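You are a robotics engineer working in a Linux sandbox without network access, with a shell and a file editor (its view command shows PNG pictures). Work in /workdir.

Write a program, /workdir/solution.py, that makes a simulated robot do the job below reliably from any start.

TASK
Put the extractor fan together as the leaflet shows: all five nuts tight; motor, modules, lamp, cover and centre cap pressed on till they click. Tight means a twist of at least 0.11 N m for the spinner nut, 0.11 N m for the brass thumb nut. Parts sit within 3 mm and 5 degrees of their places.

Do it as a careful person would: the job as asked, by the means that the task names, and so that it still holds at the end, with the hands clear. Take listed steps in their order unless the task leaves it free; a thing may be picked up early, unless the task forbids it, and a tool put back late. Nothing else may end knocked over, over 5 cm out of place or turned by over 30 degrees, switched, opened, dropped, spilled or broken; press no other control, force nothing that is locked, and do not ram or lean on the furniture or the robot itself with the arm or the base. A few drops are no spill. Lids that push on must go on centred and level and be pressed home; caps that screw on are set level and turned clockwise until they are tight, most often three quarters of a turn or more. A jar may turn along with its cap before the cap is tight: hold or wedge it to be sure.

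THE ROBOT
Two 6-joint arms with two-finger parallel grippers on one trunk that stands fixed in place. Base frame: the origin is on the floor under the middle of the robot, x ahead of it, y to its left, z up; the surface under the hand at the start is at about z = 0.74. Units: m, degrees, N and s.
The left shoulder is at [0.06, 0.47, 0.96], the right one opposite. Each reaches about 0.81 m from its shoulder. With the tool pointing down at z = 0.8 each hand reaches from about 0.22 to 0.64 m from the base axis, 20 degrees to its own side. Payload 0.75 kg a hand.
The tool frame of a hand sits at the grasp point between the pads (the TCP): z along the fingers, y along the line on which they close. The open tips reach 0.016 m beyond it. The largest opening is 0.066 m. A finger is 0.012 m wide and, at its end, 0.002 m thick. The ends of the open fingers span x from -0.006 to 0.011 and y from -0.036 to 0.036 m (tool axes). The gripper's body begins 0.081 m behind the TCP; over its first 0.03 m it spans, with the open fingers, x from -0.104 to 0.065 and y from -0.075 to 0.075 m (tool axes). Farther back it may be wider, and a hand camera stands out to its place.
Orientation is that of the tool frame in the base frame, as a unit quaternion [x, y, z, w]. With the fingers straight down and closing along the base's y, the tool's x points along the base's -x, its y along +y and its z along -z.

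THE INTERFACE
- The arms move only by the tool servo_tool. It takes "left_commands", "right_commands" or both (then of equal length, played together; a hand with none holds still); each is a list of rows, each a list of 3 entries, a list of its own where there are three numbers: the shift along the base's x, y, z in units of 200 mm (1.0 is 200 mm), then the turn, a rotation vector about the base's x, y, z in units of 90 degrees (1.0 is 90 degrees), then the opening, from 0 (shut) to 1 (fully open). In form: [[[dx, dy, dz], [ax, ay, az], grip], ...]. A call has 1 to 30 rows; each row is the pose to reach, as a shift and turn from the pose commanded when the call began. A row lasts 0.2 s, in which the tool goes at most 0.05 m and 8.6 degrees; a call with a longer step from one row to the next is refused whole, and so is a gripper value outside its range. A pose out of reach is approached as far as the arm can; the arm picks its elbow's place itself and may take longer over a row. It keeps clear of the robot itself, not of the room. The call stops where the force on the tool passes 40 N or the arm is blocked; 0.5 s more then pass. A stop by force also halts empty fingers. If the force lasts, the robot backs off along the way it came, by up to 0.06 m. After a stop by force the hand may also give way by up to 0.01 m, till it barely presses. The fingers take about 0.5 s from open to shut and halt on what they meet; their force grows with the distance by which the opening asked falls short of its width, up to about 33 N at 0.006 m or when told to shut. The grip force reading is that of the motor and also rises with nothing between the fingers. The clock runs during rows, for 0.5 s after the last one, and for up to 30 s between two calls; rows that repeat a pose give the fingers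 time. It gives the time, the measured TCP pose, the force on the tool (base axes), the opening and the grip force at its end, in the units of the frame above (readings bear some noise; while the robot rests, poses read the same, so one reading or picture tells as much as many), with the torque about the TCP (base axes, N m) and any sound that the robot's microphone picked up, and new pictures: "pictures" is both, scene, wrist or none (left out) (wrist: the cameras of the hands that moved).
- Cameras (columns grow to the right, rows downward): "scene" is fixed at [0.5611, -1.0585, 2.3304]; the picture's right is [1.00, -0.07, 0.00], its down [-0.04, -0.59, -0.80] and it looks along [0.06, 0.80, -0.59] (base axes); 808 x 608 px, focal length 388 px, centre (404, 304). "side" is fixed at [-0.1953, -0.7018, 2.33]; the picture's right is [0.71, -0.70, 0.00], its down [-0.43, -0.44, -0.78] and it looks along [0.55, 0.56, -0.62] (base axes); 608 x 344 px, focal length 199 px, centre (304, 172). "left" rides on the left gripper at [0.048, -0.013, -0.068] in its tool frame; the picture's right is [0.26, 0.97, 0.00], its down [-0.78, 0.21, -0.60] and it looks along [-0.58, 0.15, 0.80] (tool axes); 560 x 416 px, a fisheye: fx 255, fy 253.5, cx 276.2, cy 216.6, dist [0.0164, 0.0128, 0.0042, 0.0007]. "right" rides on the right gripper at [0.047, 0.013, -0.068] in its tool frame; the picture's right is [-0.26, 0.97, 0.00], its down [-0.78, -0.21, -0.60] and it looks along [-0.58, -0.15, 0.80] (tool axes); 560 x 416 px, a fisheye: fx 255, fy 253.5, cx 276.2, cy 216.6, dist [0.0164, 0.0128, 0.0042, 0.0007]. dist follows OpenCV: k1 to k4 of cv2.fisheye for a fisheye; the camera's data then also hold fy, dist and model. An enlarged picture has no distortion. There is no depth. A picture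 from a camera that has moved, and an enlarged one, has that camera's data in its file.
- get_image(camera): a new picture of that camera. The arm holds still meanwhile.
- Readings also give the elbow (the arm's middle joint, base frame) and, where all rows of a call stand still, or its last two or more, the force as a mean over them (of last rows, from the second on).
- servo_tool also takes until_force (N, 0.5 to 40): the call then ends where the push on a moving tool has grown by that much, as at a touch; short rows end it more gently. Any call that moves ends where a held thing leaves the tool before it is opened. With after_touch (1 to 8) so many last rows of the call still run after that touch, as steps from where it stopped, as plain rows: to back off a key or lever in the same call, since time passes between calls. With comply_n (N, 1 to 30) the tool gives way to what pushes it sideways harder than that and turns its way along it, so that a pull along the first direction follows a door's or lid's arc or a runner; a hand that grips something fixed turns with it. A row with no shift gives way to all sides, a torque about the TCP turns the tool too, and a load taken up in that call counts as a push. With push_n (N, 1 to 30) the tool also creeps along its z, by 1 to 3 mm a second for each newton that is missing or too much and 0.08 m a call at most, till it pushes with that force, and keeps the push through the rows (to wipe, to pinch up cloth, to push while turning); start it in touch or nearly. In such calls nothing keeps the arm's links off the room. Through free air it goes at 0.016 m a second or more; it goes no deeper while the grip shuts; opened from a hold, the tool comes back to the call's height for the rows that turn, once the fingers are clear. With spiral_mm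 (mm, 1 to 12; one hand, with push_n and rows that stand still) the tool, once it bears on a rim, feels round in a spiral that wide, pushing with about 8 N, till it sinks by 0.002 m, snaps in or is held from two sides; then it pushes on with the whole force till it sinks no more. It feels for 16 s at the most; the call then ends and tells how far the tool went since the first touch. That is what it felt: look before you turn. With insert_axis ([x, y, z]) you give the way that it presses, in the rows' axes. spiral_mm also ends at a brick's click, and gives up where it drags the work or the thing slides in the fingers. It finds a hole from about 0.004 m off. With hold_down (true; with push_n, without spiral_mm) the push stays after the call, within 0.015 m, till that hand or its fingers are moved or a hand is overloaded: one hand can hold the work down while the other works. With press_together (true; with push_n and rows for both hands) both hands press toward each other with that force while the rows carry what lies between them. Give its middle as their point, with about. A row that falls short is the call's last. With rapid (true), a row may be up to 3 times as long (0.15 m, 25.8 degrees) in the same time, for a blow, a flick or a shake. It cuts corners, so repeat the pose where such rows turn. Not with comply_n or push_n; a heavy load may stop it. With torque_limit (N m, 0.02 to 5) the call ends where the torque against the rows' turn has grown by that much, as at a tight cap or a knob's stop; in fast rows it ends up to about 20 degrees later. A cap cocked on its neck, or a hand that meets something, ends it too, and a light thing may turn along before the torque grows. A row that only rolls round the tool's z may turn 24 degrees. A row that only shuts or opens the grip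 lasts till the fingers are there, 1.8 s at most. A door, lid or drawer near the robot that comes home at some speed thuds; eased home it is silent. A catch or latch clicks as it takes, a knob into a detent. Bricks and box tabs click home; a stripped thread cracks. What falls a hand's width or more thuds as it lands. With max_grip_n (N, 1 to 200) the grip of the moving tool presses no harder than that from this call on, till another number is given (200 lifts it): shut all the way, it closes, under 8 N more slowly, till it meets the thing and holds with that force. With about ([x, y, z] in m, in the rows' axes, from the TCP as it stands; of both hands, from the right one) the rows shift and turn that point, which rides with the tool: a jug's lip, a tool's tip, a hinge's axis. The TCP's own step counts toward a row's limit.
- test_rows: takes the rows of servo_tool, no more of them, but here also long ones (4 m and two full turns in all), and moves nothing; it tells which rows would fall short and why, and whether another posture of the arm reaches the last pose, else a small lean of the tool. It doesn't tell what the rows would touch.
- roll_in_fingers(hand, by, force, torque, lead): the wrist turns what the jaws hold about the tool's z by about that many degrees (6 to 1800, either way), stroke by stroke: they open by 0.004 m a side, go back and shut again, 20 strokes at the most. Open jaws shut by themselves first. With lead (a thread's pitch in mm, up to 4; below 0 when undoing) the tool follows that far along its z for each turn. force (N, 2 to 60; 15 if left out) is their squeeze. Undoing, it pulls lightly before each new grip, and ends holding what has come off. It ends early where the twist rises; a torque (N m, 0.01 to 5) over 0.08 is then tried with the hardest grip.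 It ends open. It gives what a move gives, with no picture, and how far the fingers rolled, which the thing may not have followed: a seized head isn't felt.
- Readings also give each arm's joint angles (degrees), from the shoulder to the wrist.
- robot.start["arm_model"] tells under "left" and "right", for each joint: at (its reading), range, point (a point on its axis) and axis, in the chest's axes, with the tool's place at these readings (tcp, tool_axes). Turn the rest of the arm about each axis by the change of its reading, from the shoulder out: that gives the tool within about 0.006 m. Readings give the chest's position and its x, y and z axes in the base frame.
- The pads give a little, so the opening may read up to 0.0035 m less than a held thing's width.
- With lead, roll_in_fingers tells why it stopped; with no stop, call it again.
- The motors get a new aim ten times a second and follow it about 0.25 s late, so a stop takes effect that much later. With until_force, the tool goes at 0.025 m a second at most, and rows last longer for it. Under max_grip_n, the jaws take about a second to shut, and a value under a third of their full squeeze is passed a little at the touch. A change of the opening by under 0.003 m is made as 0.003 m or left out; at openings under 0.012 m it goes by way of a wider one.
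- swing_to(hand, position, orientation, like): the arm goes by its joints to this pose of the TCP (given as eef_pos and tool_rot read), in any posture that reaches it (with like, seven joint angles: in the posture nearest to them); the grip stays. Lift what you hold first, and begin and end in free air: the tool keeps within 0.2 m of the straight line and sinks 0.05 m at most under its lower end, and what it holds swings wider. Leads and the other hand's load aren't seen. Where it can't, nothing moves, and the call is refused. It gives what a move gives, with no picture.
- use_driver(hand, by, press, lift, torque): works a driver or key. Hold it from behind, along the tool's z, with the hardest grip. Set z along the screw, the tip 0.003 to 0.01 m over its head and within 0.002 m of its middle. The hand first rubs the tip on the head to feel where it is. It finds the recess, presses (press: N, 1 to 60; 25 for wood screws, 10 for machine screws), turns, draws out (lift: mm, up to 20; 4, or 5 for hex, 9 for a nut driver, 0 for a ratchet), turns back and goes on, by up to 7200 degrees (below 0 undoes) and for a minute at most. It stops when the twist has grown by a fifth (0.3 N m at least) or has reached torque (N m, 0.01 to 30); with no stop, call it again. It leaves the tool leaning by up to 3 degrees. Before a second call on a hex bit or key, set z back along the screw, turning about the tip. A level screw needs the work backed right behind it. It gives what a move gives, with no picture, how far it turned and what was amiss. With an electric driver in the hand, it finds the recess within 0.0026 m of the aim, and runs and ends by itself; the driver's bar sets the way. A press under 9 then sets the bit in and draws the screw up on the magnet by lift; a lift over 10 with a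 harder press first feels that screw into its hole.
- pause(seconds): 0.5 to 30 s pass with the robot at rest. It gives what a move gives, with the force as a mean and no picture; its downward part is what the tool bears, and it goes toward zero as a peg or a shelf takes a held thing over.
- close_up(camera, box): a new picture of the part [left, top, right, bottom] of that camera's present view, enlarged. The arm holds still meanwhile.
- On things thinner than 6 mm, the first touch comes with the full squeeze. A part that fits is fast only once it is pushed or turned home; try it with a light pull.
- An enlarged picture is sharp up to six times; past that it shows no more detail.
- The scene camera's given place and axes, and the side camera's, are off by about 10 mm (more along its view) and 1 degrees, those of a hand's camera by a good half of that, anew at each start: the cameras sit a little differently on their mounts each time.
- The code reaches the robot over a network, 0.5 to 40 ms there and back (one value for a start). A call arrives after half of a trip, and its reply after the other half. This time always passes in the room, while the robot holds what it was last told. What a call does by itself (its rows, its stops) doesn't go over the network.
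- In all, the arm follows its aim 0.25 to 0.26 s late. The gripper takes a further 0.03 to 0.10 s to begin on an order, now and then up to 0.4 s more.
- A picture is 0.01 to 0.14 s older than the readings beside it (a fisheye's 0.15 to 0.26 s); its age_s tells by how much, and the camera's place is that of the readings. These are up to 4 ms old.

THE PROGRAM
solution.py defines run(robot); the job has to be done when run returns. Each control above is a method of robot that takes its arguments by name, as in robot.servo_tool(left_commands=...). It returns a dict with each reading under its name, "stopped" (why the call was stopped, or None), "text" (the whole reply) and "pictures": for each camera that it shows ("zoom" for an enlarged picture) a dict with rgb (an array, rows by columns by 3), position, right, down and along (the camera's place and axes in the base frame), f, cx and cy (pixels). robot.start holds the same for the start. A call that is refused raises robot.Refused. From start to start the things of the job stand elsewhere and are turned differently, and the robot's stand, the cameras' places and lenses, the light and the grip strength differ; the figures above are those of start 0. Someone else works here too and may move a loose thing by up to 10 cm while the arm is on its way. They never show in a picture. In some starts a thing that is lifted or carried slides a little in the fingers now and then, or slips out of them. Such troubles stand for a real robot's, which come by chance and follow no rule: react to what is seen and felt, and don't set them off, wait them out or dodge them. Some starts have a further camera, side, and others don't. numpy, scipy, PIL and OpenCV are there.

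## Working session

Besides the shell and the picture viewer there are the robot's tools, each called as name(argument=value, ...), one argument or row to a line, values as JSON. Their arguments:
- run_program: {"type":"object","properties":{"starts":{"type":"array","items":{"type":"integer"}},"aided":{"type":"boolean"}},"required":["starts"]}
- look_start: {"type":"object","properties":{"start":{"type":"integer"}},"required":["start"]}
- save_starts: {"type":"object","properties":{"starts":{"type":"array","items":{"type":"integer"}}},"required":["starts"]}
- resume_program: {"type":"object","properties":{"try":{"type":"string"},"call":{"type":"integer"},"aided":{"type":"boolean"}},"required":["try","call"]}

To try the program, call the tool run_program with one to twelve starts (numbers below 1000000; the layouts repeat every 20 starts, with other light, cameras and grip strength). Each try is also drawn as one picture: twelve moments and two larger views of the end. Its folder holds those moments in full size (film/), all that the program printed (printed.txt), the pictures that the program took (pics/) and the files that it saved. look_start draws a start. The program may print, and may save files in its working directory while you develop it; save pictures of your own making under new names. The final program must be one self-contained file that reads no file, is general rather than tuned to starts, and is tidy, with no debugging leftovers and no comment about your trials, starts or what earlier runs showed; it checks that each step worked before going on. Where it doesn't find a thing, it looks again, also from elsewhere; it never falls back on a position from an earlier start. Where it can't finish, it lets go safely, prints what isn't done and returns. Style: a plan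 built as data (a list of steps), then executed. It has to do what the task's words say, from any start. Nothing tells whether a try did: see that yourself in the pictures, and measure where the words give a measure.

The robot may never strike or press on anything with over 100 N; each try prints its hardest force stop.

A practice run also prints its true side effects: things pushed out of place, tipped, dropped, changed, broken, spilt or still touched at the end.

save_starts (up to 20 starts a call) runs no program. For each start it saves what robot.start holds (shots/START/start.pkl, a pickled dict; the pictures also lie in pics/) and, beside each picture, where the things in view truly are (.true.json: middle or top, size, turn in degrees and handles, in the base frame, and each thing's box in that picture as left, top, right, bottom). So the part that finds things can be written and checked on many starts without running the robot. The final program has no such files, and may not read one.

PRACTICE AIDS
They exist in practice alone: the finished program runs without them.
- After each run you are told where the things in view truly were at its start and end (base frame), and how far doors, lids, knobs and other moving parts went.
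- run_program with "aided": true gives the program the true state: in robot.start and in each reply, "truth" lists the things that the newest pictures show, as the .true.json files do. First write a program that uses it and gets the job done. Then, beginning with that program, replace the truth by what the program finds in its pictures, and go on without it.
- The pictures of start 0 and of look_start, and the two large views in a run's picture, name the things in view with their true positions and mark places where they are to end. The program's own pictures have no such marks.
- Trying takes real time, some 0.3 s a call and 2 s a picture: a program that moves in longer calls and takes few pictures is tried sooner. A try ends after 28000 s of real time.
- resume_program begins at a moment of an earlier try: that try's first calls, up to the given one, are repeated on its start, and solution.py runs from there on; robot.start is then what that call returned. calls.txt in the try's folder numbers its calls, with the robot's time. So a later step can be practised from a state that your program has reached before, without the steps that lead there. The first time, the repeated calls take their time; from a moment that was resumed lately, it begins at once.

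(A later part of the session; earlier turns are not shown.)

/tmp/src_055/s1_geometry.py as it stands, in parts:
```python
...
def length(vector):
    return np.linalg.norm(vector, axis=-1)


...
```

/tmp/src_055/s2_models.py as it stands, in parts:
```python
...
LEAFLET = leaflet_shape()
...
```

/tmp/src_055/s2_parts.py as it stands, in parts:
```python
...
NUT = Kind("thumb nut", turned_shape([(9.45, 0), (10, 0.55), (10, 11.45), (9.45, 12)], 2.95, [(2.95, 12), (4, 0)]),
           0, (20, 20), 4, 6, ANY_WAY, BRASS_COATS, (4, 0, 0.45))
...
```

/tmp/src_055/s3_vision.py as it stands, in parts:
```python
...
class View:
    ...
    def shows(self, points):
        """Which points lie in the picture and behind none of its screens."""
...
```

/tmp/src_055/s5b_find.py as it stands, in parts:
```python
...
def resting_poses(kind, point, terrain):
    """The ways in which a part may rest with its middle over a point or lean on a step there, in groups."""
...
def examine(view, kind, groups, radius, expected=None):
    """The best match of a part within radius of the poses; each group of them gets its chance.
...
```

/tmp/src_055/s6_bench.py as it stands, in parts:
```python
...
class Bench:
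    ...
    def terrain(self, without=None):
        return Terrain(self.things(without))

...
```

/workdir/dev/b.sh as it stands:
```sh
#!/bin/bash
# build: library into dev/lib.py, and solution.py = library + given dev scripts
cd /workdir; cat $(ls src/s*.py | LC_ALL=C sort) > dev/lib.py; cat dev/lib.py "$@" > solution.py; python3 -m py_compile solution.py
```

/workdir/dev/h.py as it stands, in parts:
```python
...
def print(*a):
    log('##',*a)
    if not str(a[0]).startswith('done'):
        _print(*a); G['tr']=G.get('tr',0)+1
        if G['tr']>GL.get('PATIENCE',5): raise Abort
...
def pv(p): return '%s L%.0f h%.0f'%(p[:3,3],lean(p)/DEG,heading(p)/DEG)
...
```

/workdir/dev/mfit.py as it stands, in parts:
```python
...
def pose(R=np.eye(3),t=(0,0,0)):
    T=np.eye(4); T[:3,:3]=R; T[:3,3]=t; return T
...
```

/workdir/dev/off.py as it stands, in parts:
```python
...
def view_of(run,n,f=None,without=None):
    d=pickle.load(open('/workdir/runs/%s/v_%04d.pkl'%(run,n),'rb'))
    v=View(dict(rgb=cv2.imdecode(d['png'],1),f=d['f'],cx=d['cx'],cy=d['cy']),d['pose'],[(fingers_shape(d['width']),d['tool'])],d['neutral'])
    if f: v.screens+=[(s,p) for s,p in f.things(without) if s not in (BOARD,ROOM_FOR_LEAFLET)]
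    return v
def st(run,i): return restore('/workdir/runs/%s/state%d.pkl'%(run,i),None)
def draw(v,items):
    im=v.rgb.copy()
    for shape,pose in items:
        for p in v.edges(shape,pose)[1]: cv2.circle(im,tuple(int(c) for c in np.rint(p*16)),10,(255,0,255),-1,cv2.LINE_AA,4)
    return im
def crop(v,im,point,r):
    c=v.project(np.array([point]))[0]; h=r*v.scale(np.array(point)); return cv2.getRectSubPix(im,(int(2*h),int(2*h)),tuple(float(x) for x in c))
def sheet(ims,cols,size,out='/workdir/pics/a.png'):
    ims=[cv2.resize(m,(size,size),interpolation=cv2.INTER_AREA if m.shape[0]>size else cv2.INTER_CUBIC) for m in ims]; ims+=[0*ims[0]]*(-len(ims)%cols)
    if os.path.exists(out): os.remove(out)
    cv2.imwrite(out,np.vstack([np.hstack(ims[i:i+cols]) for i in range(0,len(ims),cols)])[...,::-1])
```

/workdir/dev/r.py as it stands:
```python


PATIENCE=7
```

```bash
cd /workdir; sed -n 262,304p src/s8_*; cat dev/h.py
```

```text
            raise Trouble(f"the {part.kind.name} was not found")

    def _take(self, part):
        """Gets a part into a hand that can put it on, by way of the table if it must be turned or passed across."""
        looks, relays, inspected = 0, 0, False
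        for _ in range(24):
            if part.lost:
                self._find(part)
                looks, inspected = 0, False
            end_unknown = part.kind.mark and part.lying() and not inspected
            hold = None if end_unknown else self._plan_hold(part, self._fitting_of(part), relays)
            if hold is None and not inspected:
                self.inspect(part)
                inspected = True
                continue
            if hold is None:
                self.doubt(part)
                raise Stuck(f"no hand can take the {part.kind.name}")
            if hold.relay is not None and relays > 3:
                break
            arm = self.use(hold.arm)
            away = inverse(hold.tool @ move(z=-STANDOFF)) @ arm.tool()
            try:
                if not looks or length(away[:3, 3]) > 14 or length(to_vector(away)[3:]) > (12 if looks < 3 else 25) * DEG:
                    arm.grip, looks = WIDEST, looks + 1
                    travel(arm, hold.tool @ move(z=-STANDOFF), self.terrain())
                    self.measure_loose(arm, part)
                    continue
                grab(arm, hold.tool, hold.width)
            except Trouble:
                part.mishaps += (hold.tool,)
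                if len(part.mishaps) > 1:
                    self.doubt(part)
                raise
            x, _, z = (inverse(arm.tool()) @ hold.tool @ PAD)[:3, 3] - PAD[:3, 3]
            arm.load = (part, move(x, 0, z) @ inverse(hold.tool) @ part.pose)
            if hold.relay is None:
                return arm
            self._put_down(arm, hold.relay)
            looks, relays, inspected = 0, relays + 1, True
        raise Stuck(f"the {part.kind.name} could not be taken")

    def _carry(self, arm, goal):


# ---- dev harness
import pickle, time, sys, io, traceback
np.set_printoptions(precision=1, suppress=True, linewidth=220)
RESUME=globals().get('RESUME')
G=dict(link=None,t0=time.time(),ov=0)
LOG=open('log.txt','w',buffering=1); _print=print
def log(*a): _print('%4d %4.0f'%(G['link'].count,G['link'].readings['clock']) if G['link'] and hasattr(G['link'],'count') else '',*a,file=LOG)
def print(*a):
    log('##',*a)
    if not str(a[0]).startswith('done'):
        _print(*a); G['tr']=G.get('tr',0)+1
        if G['tr']>GL.get('PATIENCE',5): raise Abort
class Abort(Exception): pass
def overlay(view,items,tag):
    im=view.rgb.copy()
    for shape,pose in items:
        for p in view.edges(shape,pose)[1]: cv2.circle(im,tuple(int(c) for c in np.rint(p*16)),14,(255,0,255),-1,cv2.LINE_AA,4)
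    cv2.imwrite('ov_%04d_%s.jpg'%(G['link'].count,tag),im[...,::-1])
def wrap(owner,name,after=None,before=None):
    f=getattr(owner,name) if not isinstance(owner,dict) else owner[name]
    def g(*a,**k):
        c=before(*a,**k) if before else None
        r=f(*a,**k)
        if after: after(r,c,*a,**k)
        return r
    if isinstance(owner,dict): owner[name]=g
    else: setattr(owner,name,g)
def pv(p): return '%s L%.0f h%.0f'%(p[:3,3],lean(p)/DEG,heading(p)/DEG)
def _call(r,c,s,name,**k):
    s.count=getattr(s,'count',0)+1; G['link']=s
    if s.count>1700: raise Abort
    if r.get('heard') or r.get('stopped'): log('   >',name,r.get('heard') or '',r.get('stopped') or '')
    if 'spiral_mm' in k: log('   spiral',[l for l in r['text'].split('\n') if not l.startswith(('left_','right_','chest','clock','left joints','right joints','stops so'))])
wrap(Link,'call',_call)
def _look(v,c,arm,*a):
    G['view']=v; pickle.dump(dict(f=v.focal,cx=v.centre[0]+.5,cy=v.centre[1]+.5,pose=v.pose,tool=arm.tool(),width=round(arm.width()),neutral=v.neutral,png=cv2.imencode('.png',v.rgb)[1]),open('v_%04d.pkl'%G['link'].count,'wb'))
wrap(Arm,'look',_look)
GL=globals()
def _rh(m,c,view,shape,pose,*a):
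    d=to_vector(inverse(pose)@m.pose); log('  housing %.2f'%m.score,d[:3],d[3:]/DEG); G['hm']=(shape,m.pose)
wrap(GL,'refind_housing',_rh)
wrap(GL,'search_housing',lambda m,c,*a:log('  search housing %.2f'%m.score,pv(m.pose)))
wrap(GL,'search_flat',lambda m,c,*a:log('  flat %.2f'%m.score,pv(m.pose)))
wrap(GL,'sight_fingers',lambda m,c,*a:log('  fingers',m and '%.2f'%m.score))
wrap(GL,'calibrate',lambda r,c,arm,f,h,*a:len(h)>5 and log('  cal',pv(r[0]),r[1]))
wrap(GL,'twirl',lambda m,c,v,k,o:(G.update(tw=m),log('  twirl %.2f > %.2f by %.1f'%(o.score,m.score,heading(inverse(o.pose)@m.pose)/DEG))))
wrap(GL,'examine',lambda m,c,*a:G.update(ex=m))
wrap(GL,'rate',lambda m,c,*a:G.setdefault('rates',[]).append(m))
def _assign(sc,c,s,*a): log('  scores',' '.join('%s %.2f'%(p.kind.name[:5],v) for p,v in sc.items()))
wrap(Bench,'_assign',_assign)
def _fp(r,c,s):
    for p in c: log('  part',p.kind.name,'LOST' if p.lost else pv(p.pose))
wrap(Bench,'find_parts',_fp,lambda s:[p for p in s.parts if p.lost])
def _ml(r,c,s,arm,p):
    m=G['ex']; o=[x.score for x in G['rates'] if x.pose[:3,2]@m.pose[:3,2]<.5]
    log('  loose',p.kind.name,'%.2f (other way %.2f)'%(m.score,max(o,default=0)),pv(m.pose),'moved',p.kind.middle(m.pose)-p.kind.middle(c)); overlay(G['view'],[(p.kind.shape,m.pose)],'loose')
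wrap(Bench,'measure_loose',_ml,lambda s,arm,p:(G.update(rates=[]),p.pose)[1])
def _mh(r,c,s,arm):
    p,h=arm.load; v=G['view']; d=to_vector(h@inverse(c)); v.screens.pop(); m=fit([v],p.kind.shape,arm.tool()@h,.3)
    log('  held %.2f'%m.score,h[:3,3],'L%.1f'%(lean(DOWN@h)/DEG),'slid',p.kind.middle(h)-p.kind.middle(c),d[3:]/DEG,'w %.1f'%arm.width()); overlay(v,[(p.kind.shape,arm.tool()@h),G['hm']],'held')
wrap(Bench,'measure_held',_mh,lambda s,arm:arm.load[1])
def _ms(r,c,s,arm,p,reach):
    if not G['rates']: return log('  seated: no housing')
    m=G['tw'] if p.kind is GRILLE else max(G['rates'],key=lambda m:m.score); log('  seated %.2f'%m.score,pv(inverse(s.housing@p.seat)@m.pose)); overlay(G['view'],[(p.kind.shape,m.pose)],'seated')
wrap(Bench,'measure_seated',_ms,lambda *a:G.update(rates=[]))
wrap(Fitter,'_plan_hold',lambda h,c,s,p,f,n:log('  hold NONE') if h is None else log('  hold',h.arm.name,'pitch %.0f lean %.0f'%(lean(DOWN@inverse(p.pose)@h.tool)/DEG,lean(DOWN@h.tool)/DEG),'w',h.width,'relay '+pv(h.relay) if h.relay is not None else '','%.1fs'%(time.time()-c)),lambda *a:time.time())
wrap(Bench,'doubt',lambda r,c,s,p:log('  DOUBT',p.kind.name,pv(p.pose)))
wrap(Fitter,'_drag',lambda r,c,s,arm,hold,w,way:log('  dragged',arm.name,pv(way[0]),'->',pv(way[-1]),'got',pv(s.housing),'hold',hold[:3,3],'pitch %.0f'%(lean(DOWN@hold)/DEG)))
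wrap(GL,'grab',lambda r,c,arm,goal,w:log('  grab miss',miss(arm,goal,PAD)[:3],'w %.1f'%arm.width()))
wrap(GL,'settle',lambda r,c,arm,goal,tip,*a:log('   settle',r,miss(arm,goal,tip)[:3],'F',arm.push(),'n',G['link'].count-c),lambda *a:G['link'].count)
wrap(GL,'descend',lambda r,c,arm,goal,tip,f,s:log('   descend',miss(arm,goal,tip)[:3],'F %.1f/%.1f'%(arm.push(),f),'n',G['link'].count-c),lambda *a:G['link'].count)
wrap(Fitter,'_insert',lambda r,c,s,arm,f,seat:log('  inserted',pv(inverse(s.housing@seat)@arm.tool()@arm.load[1])))
wrap(Fitter,'_press',lambda r,c,s,arm:log('  press',s.link.clicked,'F',arm.push(),'moved',arm.tool()[:3,3]-c),lambda s,arm:arm.tool()[:3,3])
def _roll(r,c,arm,angle,step=None,torque=None):
    if torque: f=G['fitting']; log('   roll',r,'%.0f'%(arm.joints()[5]/DEG),(inverse(G['fitter'].housing@f.seat)@arm.tool()@move(z=FINGERTIP+f.kind.tips))[:3,3],'F',arm.push(),'M',arm.reading('moment')[2],'w %.1f'%arm.width())
wrap(Fitter,'_twist',lambda r,c,arm,*a:_roll(r,c,arm,*a)); Fitter._twist=staticmethod(Fitter._twist)
wrap(GL,'centre',lambda r,c,arm,goal,t:G['link'].count>c[0] and log('   centre',c[1],'->',miss(arm,goal,PAD)[:3],'n',G['link'].count-c[0]),lambda arm,goal,t:(G['link'].count,miss(arm,goal,PAD)[:3]))
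NAMED={id(v):k for k,v in GL.items() if isinstance(v,(Kind,Shape))}; NAMED.update({id(f):i for i,(n,f) in enumerate(FITTINGS)})
class Pk(pickle.Pickler):
    def persistent_id(s,o): return NAMED.get(id(o)) if isinstance(o,(Kind,Shape,Fitting)) else None
class Up(pickle.Unpickler):
    def persistent_load(s,i): return FITTINGS[i][1] if isinstance(i,int) else GL[i]
def state_of(f):
    idx=f.parts.index
    return dict(f={k:v for k,v in f.__dict__.items() if k not in('link','arms','parts')},parts=[p.__dict__ for p in f.parts],arms=[{**a.__dict__,'link':None,'load':a.load and (idx(a.load[0]),a.load[1])} for a in f.arms],link={k:v for k,v in f.link.__dict__.items() if k!='robot'}|{'readings':{k:v for k,v in f.link.readings.items() if k!='pictures'}})
def restore(path,robot):
    D=Up(open(path,'rb')).load(); f=Fitter.__new__(Fitter); f.__dict__.update(D['f']); f.link=Link.__new__(Link); f.link.__dict__.update(D['link']); f.link.robot=robot; f.parts=[Part(**p) for p in D['parts']]; f.arms=[]
    for d in D['arms']:
        a=Arm.__new__(Arm); a.__dict__.update(d); a.link=f.link; a.load=a.load and (f.parts[a.load[0]],a.load[1]); f.arms.append(a)
    G['link']=f.link; G['fitter']=f; return f
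def stepper(i,name,action):
    def go(f,*a):
        G['fitter']=f; G['fitting']=a[0] if a else None
        if G.get('step')!=i: Pk(open('state%d.pkl'%i,'wb')).dump(state_of(f))
        G['step']=i; log('== %d %s (real %.0f s, cpu %.0f)'%(i,name,time.time()-G['t0'],time.process_time())); getattr(f,action.__name__)(*a)
    return go
PLAN=[(n,stepper(i,n,a),x) for i,(n,a,x) in enumerate(PLAN)]
def run(robot):
    try:
        if RESUME: carry_out(restore('/workdir/runs/%s/state%d.pkl'%RESUME[:2],robot),PLAN[RESUME[1]:RESUME[2]])
        else: carry_out(Fitter(robot,[f for _,f in FITTINGS]),PLAN[:GL.get('LAST')])
    except Abort: log('ABORT'); _print('ABORT')
    except Exception: log(traceback.format_exc()); raise
    log('END real %.0f'%(time.time()-G['t0'])); _print('END',G['link'].readings['clock'])
def _det(r,c,s,name,**k):
    if 'out of reach' in r.get('text',''): log('   TEXT',[l for l in r['text'].split('\n') if 'reach' in l or 'joint' in l])
    if GL.get('DETAIL') and G.get('fitting') and getattr(G['fitting'],'thread',None):
        f=G['fitting']
        for arm in G['fitter'].arms:
            P=inverse(G['fitter'].housing@f.seat); T=move(z=FINGERTIP+f.kind.tips); p=(P@arm.tool()@T)[:3,3]
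            if length(p)<40: log('      .',name[:5],p,'aim',(P@arm.tool(arm.aim-arm.sag)@T)[:3,3],'L%.1f'%(lean(DOWN@arm.tool())/DEG),'roll %.0f'%(arm.joints()[5]/DEG),'w %.1f'%arm.width(),'F',np.array(arm.reading('wrist_force')),'M %.2f'%arm.reading('moment')[2],'sag',arm.sag/DEG)
wrap(Link,'call',_det)
```

```bash
cd /workdir; ls runs | tail -15; grep -n -i "trying again\|not found\|LOST" runs/055_start62/log.txt runs/055_start75/log.txt runs/055_start68/log.txt runs/055_start78/log.txt | cut -c1-220
```

```text
054_start56
054_start57
054_start58
055_start60
055_start61
055_start62
055_start64
055_start68
055_start69
055_start71
055_start74
055_start75
055_start76
055_start78
055_start79
runs/055_start62/log.txt:416: 842 1337   part thumb nut LOST
runs/055_start62/log.txt:417: 842 1337 ## thumb nut: the thumb nut was not found; trying again
runs/055_start75/log.txt:205: 401  670 ## lamp: the lamp is not in its place; trying again
runs/055_start78/log.txt:71:  94  183   part thumb nut LOST
runs/055_start78/log.txt:86: 108  217 ## motor: no hand can take the motor; trying again
runs/055_start78/log.txt:237: 363  720 ## motor: the left hand cannot put the motor on as it holds it; trying again
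runs/055_start78/log.txt:373: 653 1127 ## terminal cover: the terminal cover is not in its place; trying again
runs/055_start78/log.txt:425: 742 1261 ## thumb nut: the left hand stopped: stopped in row 5 (left hand): the held thing left the tool; the commanded pose is now the measured one; trying again
runs/055_start78/log.txt:643:1262 2054 ## thumb nut: the right hand stopped: stopped in row 17 (right hand): the held thing left the tool; the commanded pose is now the measured one; trying again
```

```bash
cd /workdir; sed -n 385,425p runs/055_start62/log.txt | cut -c1-200; echo ------; sed -n 180,225p runs/055_start75/log.txt | cut -c1-220
```

```text
 787 1234    centre [2.8 5.4 1.1] -> [-1.1 -0.1  1.1] n 1
 790 1238    > servo_tool  stopped in row 3 (left hand): the torque grew by the amount asked; the commanded pose is now the measured one
 791 1239    roll the torque grew -142 [-0.5 -4.7 -1.2] F 0.5 M 0.14 w 18.2
 794 1241   housing 0.45 [ 3.9  2.2 -0. ] [ 0.  0. -5.]
 794 1241   seated 0.64 [ 0.8 -0.3  0.9] L1 h-0
 794 1241 ## done: tighten thumb nut 3
 794 1241 == 18 tighten thumb nut 4 (real 2613 s, cpu 116)
 797 1252   DOUBT thumb nut [ 418.2 -200.4  758.3] L90 h99
 797 1252   loose thumb nut 0.00 (other way 0.00) [ 415.2 -206.2  760.5] L90 h63 moved [-14.3  -4.1   2.1]
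 799 1258   scores thumb 0.00
 801 1261   scores thumb 0.00
 803 1264   scores thumb 0.00
 805 1267   scores thumb 0.00
 807 1270   scores thumb 0.00
 809 1273   scores thumb 0.00
 811 1276   scores thumb 0.00
 813 1279   scores thumb 0.00
 815 1283   scores thumb 0.00
 817 1287   scores thumb 0.00
 820 1291   scores thumb 0.00
 822 1295   scores thumb 0.00
 824 1301   scores thumb 0.00
 826 1304   scores thumb 0.00
 828 1308   scores thumb 0.00
 830 1311   scores thumb 0.00
 832 1314   scores thumb 0.00
 834 1319   scores thumb 0.00
 836 1323   scores thumb 0.00
 838 1327   scores thumb 0.00
 840 1332   scores thumb 0.00
 842 1337   scores thumb 0.00
 842 1337   part thumb nut LOST
 842 1337 ## thumb nut: the thumb nut was not found; trying again
 845 1346   scores thumb 0.00
 847 1348   scores thumb 0.00
 849 1352   scores thumb 0.00
 851 1355   scores thumb 0.00
 853 1359   scores thumb 0.00
 855 1363   scores thumb 0.00
 857 1366   scores thumb 0.72
 857 1366   part thumb nut [ 302.5 -339.3  747.4] L0 h-0
------
 351  576   housing 0.57 [-0.1 -3.8 -0. ] [-0.  -0.1 -7.7]
 351  576   seated 0.66 [-0.1  0.1  0.6] L0 h0
 351  576 ## done: tighten the spinner nut
 351  576 == 10 press the lamp in (real 893 s, cpu 57)
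 351  576   hold right pitch 20 lean 19 w 14.0  0.1s
 354  586   loose lamp 0.76 (other way 0.11) [ 266.2 -511.7  749.5] L1 h-0 moved [-0.7 -0.4 -0. ]
 354  586   hold right pitch 20 lean 20 w 14.0  0.1s
 358  591    settle True [-0.5  0.7 -0.8] F 6.7 n 3
 359  592   grab miss [-0.1  0.5 -0.6] w 12.7
 361  597   housing 0.60 [-0.3  0.6 -0. ] [ 0.   0.1 -0.1]
 361  597   held 0.73 [-5.2 -2.2 25.8] L29.4 slid [-1.4 -1.2 -0.3] [ 4.1 -9.1  1.8] w 12.7
 366  602    settle True [ 0.  -0.7 -0.8] F 4.0 n 4
 369  605    descend [ 0.2 -0.5 -6.7] F 14.0/10.9 n 3
 370  622    spiral ['the right tool went since the first touch: [0.0003, 0.0003, -0.0001]']
 372  640    spiral ['the right tool went since the first touch: [0.0002, -0.0002, -0.0002]']
 373  641   inserted [2.1 3.  7.4] L2 h0
 389  656   press False F 32.1 moved [-1.2 -6.  -8.8]
 393  659   housing 0.60 [-0.2 -0.6  0.1] [ 0.  -0.   0.8]
 393  659   seated 0.20 [ 0.  -1.8  8. ] L3 h0
 395  662   housing 0.66 [-0.2 -0.3 -0.2] [-0.  -0.  -0.1]
 397  664   housing 0.62 [0.2 0.9 0.2] [0.1 0.  0.1]
 397  664   seated 0.14 [-1.1 -0.  -5.2] L2 h0
 399  668   housing 0.68 [-0.1 -0.7 -0.1] [-0.   0.  -0.1]
 401  670   housing 0.62 [0.3 0.3 0. ] [-0.  0.  0.]
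 401  670   seated 0.11 [-0.1  1.1 -4.7] L1 h0
 401  670 ## lamp: the lamp is not in its place; trying again
 403  672   hold right pitch 0 lean 0 w 14.0  0.1s
 405  674   loose lamp 0.44 (other way 0.37) [ 425.3 -233.1  752.5] L30 h2 moved [ 4.4 -9.1  0.9]
 405  674   hold right pitch 20 lean 10 w 14.0  0.1s
 408  683   loose lamp 0.56 (other way 0.26) [ 414.1 -215.2  757.3] L63 h-161 moved [-2.2  5.1 -0.1]
 408  683   hold right pitch 20 lean 43 w 14.0  0.1s
 410  688   loose lamp 0.67 (other way 0.52) [ 413.3 -216.4  757.7] L63 h21 moved [-0.7 -1.2  0.2]
 410  688   hold right pitch 20 lean 43 w 14.0  0.1s
 413  692    settle True [ 1.   0.1 -0.4] F 3.5 n 2
 414  694   grab miss [ 0.4 -0.4 -0.9] w 13.0
 417  701   housing 0.58 [-0.2  0.2  0.1] [ 0.  -0.  -0.1]
 417  701   held 0.73 [-5.4 -2.3 24.1] L29.6 slid [-2.3 -1.3 -1.5] [ 4.3 -9.2  1.9] w 13.0
 423  707    settle True [ 0.2  0.3 -0.9] F 3.6 n 5
 426  710    descend [ 0.4  0.5 -6.9] F 10.7/9.7 n 3
 427  727    spiral ['the right tool went since the first touch: [0.0003, 0.0, -0.0003]']
 429  745    spiral ['the right tool went since the first touch: [-0.0004, -0.0002, -0.0008]']
 430  746   inserted [-1.4  1.2  6.2] L4 h-2
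 443  758   press False F 33.8 moved [ 0.8 -3.2 -6.8]
 447  762   housing 0.53 [ 0.2 -0.   0.1] [-0.  -0.   0.8]
 447  762   seated 0.73 [0.3 0.  1.5] L0 h0
 456  772    descend [-0.4 -0.1 -0.5] F 11.2/10.7 n 7
```

```bash
cd /workdir; sed -n 355,390p runs/055_start78/log.txt | cut -c1-260; echo -----; grep -n -B14 -A10 "40 N\|force" runs/055_start68/log.txt | grep -v "^--" | sed -n 1,60p | cut -c1-260
```

```text
 606 1048   housing 0.45 [-0.9  1.7  0. ] [-0.  -0.   1.2]
 606 1048   held 0.68 [ 0.6  0.4 36.4] L0.5 slid [0.3 0.2 0.1] [-0.4  0.3  0.1] w 41.3
 612 1055    settle True [-0.5 -0.3 -0.7] F 5.6 n 5
 617 1060    descend [-2.4 -0.6 -4.8] F 11.5/11.1 n 5
 618 1077    spiral ['the right tool went since the first touch: [-0.0001, -0.0003, -0.0009]']
 623 1081    descend [-2.6 -0.8 -3.8] F 11.2/11.1 n 4
 624 1098    spiral ['the right tool went since the first touch: [0.0, -0.0002, -0.0007]']
 630 1103    descend [-2.4 -0.9 -3.1] F 13.0/11.1 n 5
 630 1103   inserted [-1.4  2.2  3.1] L1 h0
 641 1114   press False F 32.4 moved [-0.1 -0.4 -1.9]
 645 1118   housing 0.58 [-0.1 -0.2  0. ] [-0.  -0.  -0.1]
 645 1118   seated 0.43 [-0.2 -0.   4.2] L2 h0
 647 1121   housing 0.58 [-0.   0.1 -0. ] [ 0.  -0.  -0.1]
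 649 1123   housing 0.50 [ 0.  -0.6  0. ] [-0.   0.   0.1]
 649 1123   seated 0.63 [-0.5  1.   4. ] L4 h-0
 651 1125   housing 0.57 [-0.2  0.6 -0. ] [ 0.  -0.  -0.1]
 653 1127   housing 0.52 [ 0.4 -0.5  0. ] [-0.   0.   0.1]
 653 1127   seated 0.48 [-0.5  1.   4.1] L2 h-0
 653 1127 ## terminal cover: the terminal cover is not in its place; trying again
 655 1130   hold right pitch 0 lean 2 w 42.0  0.0s
 657 1133   loose terminal cover 0.64 (other way 0.00) [332.  -71.4 754.2] L5 h-103 moved [ 1.  -0.1  0.1]
 657 1133   hold right pitch 0 lean 5 w 42.0  0.0s
 661 1138    settle True [ 0.   0.7 -0.5] F 4.0 n 3
 662 1139   grab miss [-0.2  0.4 -0.1] w 41.3
 664 1141   housing 0.45 [ 0.2 -0.2  0. ] [ 0.  -0.  -1.1]
 664 1141   held 0.67 [ 1.1  0.1 35.8] L0.5 slid [-0.   0.1 -0.3] [-0.  -0.5 -0.4] w 41.3
 667 1146    settle True [-0.1 -0.1 -2.2] F 3.3 n 2
 671 1150    descend [-1.2 -1.4 -8.6] F 10.6/10.1 n 4
 672 1160    > servo_tool  stopped in row 3 (right hand): it sank and bears again, or is held from two sides; the commanded pose is now the measured one
 672 1160    spiral ['the right tool went since the first touch: [-0.0001, 0.0013, -0.0078]', 'stopped in row 3 (right hand): it sank and bears again, or is held from two sides; the commanded pose is now the measured one']
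 673 1160   inserted [-2.2  0.9  0.8] L1 h0
 681 1168    > servo_tool snap 
 681 1168   press True F 18.7 moved [ 0.1 -0.8 -1.4]
 684 1172 ## done: press the cover on
 684 1172 == 14 put the grille on (real 2122 s, cpu 233)
 684 1172   hold left pitch 0 lean 0 w 42.0  0.0s
-----
195- 358  544   press True F 10.4 moved [-0.1 -0.1 -5.4]
196- 360  547 ## done: press the timer in
197- 360  547 == 13 press the cover on (real 846 s, cpu 50)
198- 360  547   hold right pitch 0 lean 10 w 42.0  0.0s
199- 362  552   loose terminal cover 0.70 (other way 0.00) [ 405.9 -361.5  747. ] L9 h118 moved [-0.4 -0.8 -0.8]
200- 362  552   hold right pitch 0 lean 9 w 42.0  0.0s
201- 365  556    settle True [ 0.7 -0.7 -1.1] F 5.0 n 2
202- 366  557   grab miss [ 0.3 -0.8 -1. ] w 41.3
203- 368  561   housing 0.43 [ 0.8 -0.8  0. ] [ 0.  -0.  -1.5]
204- 368  561   held 0.67 [ 0.8  0.2 37.4] L0.3 slid [-0.5  0.1  0.6] [-0.2  0.2  0.1] w 41.3
205- 372  567    settle True [ 0.4 -0.3 -2. ] F 2.9 n 3
206- 378  572    descend [-0.7 -1.8 -8.1] F 11.1/10.0 n 6
207- 379  589    spiral ['the right tool went since the first touch: [-0.0026, -0.0024, -0.0044]']
208- 385  594    descend [ 0.5 -1.5 -3.8] F 10.6/10.0 n 5
209: 386  601    > servo_tool  stopped in row 3 (right hand): the force on the tool passed its limit at 40 N (the readings are from after the stop); the commanded pose is now the measured one
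210: 386  601    spiral ['the right tool went since the first touch: [0.0026, 0.0006, -0.0032]', 'stopped in row 3 (right hand): the force on the tool passed its limit at 40 N (the readings are from after the stop); the commanded pose is now the measured one']
211- 387  602   inserted [ 2.7 -1.9  0.5] L2 h0
212- 399  613    > servo_tool snap 
213- 399  613   press True F 16.9 moved [ 0.2 -0.9 -1.4]
214- 402  617 ## done: press the cover on
215- 402  617 == 14 put the grille on (real 961 s, cpu 52)
216- 402  617   hold left pitch 0 lean 6 w 42.0  0.0s
217- 405  625   loose grille 0.75 (other way 0.00) [484.6 553.9 748.2] L6 h29 moved [-0.5 -0.9  0.4]
218- 405  625   hold left pitch 0 lean 6 w 42.0  0.0s
219- 410  631    settle True [-0.4  0.6  0.2] F 3.2 n 4
220- 411  633   grab miss [0.2 1.8 0.1] w 40.9
```

```bash
cd /workdir; grep -n "part thumb\|scores" runs/055_start62/log.txt | head -20 | cut -c1-220; ls runs/055_start62 | grep -v "^v_\|^ov_\|state" ; cat > /tmp/b.py <<'E'
exec(open('/workdir/dev/off.py').read())
r='055_start62'; f=st(r,18); mid=np.array([302.5,-339.3,753.]); ims=[]
for p in sorted(glob.glob('/workdir/runs/%s/v_*.pkl'%r)):
    n=int(p[-8:-4])
    if n<45: continue
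    v=view_of(r,n)
    if v.shows(mid[None])[0] and length(v.pose[:3,3]-mid)<480:
        m=examine(v,NUT,resting_poses(NUT,np.r_[mid[:2],748],f.terrain(LEAFLET)),10)
        print(n,'dist %.0f'%length(v.pose[:3,3]-mid),'direct %.2f'%m.score,pv(m.pose))
        ims.append(crop(v,draw(v,[(NUT.shape,m.pose)]),mid,70))
sheet(ims[:20],5,260)
E
dev/b.sh dev/r.py dev/h.py; python3 /tmp/b.py
```

```text
38:  52   93   scores motor 0.43 impel 0.65 spinn 0.00 lamp 0.00 humid 0.00 timer 0.00 termi 0.40 grill 0.60 thumb 0.41 thumb 0.00 thumb 0.00 thumb 0.00 centr 0.00
39:  54  100   scores motor 0.43 impel 0.65 spinn 0.66 lamp 0.00 humid 0.00 timer 0.00 termi 0.43 grill 0.60 thumb 0.68 thumb 0.41 thumb 0.00 thumb 0.00 centr 0.00
40:  56  109   scores motor 0.43 impel 0.71 spinn 0.66 lamp 0.00 humid 0.00 timer 0.00 termi 0.43 grill 0.71 thumb 0.68 thumb 0.66 thumb 0.00 thumb 0.00 centr 0.00
41:  58  114   scores motor 0.43 impel 0.71 spinn 0.66 lamp 0.00 humid 0.00 timer 0.00 termi 0.43 grill 0.71 thumb 0.68 thumb 0.66 thumb 0.00 thumb 0.00 centr 0.00
42:  60  120   scores motor 0.43 impel 0.71 spinn 0.66 lamp 0.00 humid 0.00 timer 0.00 termi 0.43 grill 0.71 thumb 0.68 thumb 0.66 thumb 0.00 thumb 0.00 centr 0.00
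43:  62  124   scores motor 0.43 impel 0.71 spinn 0.66 lamp 0.00 humid 0.00 timer 0.00 termi 0.43 grill 0.71 thumb 0.68 thumb 0.66 thumb 0.00 thumb 0.00 centr 0.00
44:  65  131   scores motor 0.43 impel 0.71 spinn 0.66 lamp 0.71 humid 1.04 timer 0.00 termi 0.77 grill 0.71 thumb 0.78 thumb 0.68 thumb 0.66 thumb 0.00 centr 0.66
45:  67  136   scores motor 0.43 impel 0.71 spinn 0.66 lamp 0.71 humid 1.04 timer 0.72 termi 0.77 grill 0.71 thumb 0.78 thumb 0.68 thumb 0.66 thumb 0.40 centr 0.66
46:  69  141   scores motor 0.43 impel 0.71 spinn 0.66 lamp 0.71 humid 1.04 timer 0.72 termi 0.77 grill 0.71 thumb 0.78 thumb 0.68 thumb 0.66 thumb 0.40 centr 0.66
47:  71  145   scores motor 0.43 impel 0.71 spinn 0.66 lamp 0.71 humid 1.04 timer 0.72 termi 0.77 grill 0.71 thumb 0.78 thumb 0.68 thumb 0.66 thumb 0.40 centr 0.69
48:  73  150   scores motor 0.43 impel 0.71 spinn 0.66 lamp 0.71 humid 1.04 timer 0.72 termi 0.77 grill 0.71 thumb 0.78 thumb 0.68 thumb 0.66 thumb 0.40 centr 0.69
49:  75  154   scores motor 0.43 impel 0.71 spinn 0.66 lamp 0.71 humid 1.04 timer 0.72 termi 0.77 grill 0.71 thumb 0.78 thumb 0.68 thumb 0.66 thumb 0.40 centr 0.69
50:  77  161   scores motor 0.43 impel 0.71 spinn 0.66 lamp 0.71 humid 1.04 timer 0.72 termi 0.77 grill 0.71 thumb 0.78 thumb 0.68 thumb 0.66 thumb 0.42 centr 0.69
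51:  79  166   scores motor 0.43 impel 0.71 spinn 0.66 lamp 0.71 humid 1.04 timer 0.72 termi 0.77 grill 0.71 thumb 0.78 thumb 0.68 thumb 0.66 thumb 0.42 centr 0.69
52:  82  172   scores motor 0.43 impel 0.71 spinn 0.66 lamp 0.71 humid 1.04 timer 0.72 termi 0.77 grill 0.71 thumb 0.78 thumb 0.68 thumb 0.66 thumb 0.42 centr 0.69
53:  84  176   scores motor 0.43 impel 0.71 spinn 0.66 lamp 0.71 humid 1.04 timer 0.72 termi 0.77 grill 0.71 thumb 0.78 thumb 0.68 thumb 0.66 thumb 0.42 centr 0.69
54:  86  179   scores motor 0.43 impel 0.71 spinn 0.66 lamp 0.71 humid 1.04 timer 0.72 termi 0.77 grill 0.71 thumb 0.78 thumb 0.68 thumb 0.66 thumb 0.42 centr 0.69
55:  88  183   scores motor 0.43 impel 0.71 spinn 0.66 lamp 0.71 humid 1.04 timer 0.72 termi 0.77 grill 0.71 thumb 0.78 thumb 0.68 thumb 0.66 thumb 0.42 centr 0.69
64:  88  183   part thumb nut [ 525.6 -342.6  748.4] L0 h-0
65:  88  183   part thumb nut [513.8 269.6 744.5] L34 h-0
calls.txt
film
film.png
log.txt
pics
printed.txt
solution.py
49 dist 400 direct 0.03 [ 300.7 -341.9  747. ] L7 h0
65 dist 275 direct 0.32 [ 303.  -338.9  746.7] L1 h0
67 dist 285 direct 0.36 [ 303.5 -338.2  746.9] L2 h-0
77 dist 288 direct 0.32 [ 303.4 -338.   747.2] L2 h0
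103 dist 417 direct 0.04 [ 299.  -340.5  759.8] L88 h139
114 dist 421 direct 0.05 [ 306.3 -339.3  759.9] L87 h-52
399 dist 185 direct 0.77 [ 304.6 -339.4  749.7] L1 h-0
401 dist 152 direct 0.49 [ 304.6 -339.2  749.2] L0 h0
440 dist 157 direct 0.66 [ 303.5 -338.8  749.1] L0 h-0
801 dist 274 direct 0.25 [ 302.  -338.8  746.4] L2 h0
849 dist 270 direct 0.34 [ 304.7 -338.5  747.2] L6 h0
857 dist 291 direct 0.72 [ 302.3 -339.3  747.4] L2 h-0
859 dist 125 direct 0.70 [ 303.9 -338.9  749.2] L0 h0
```

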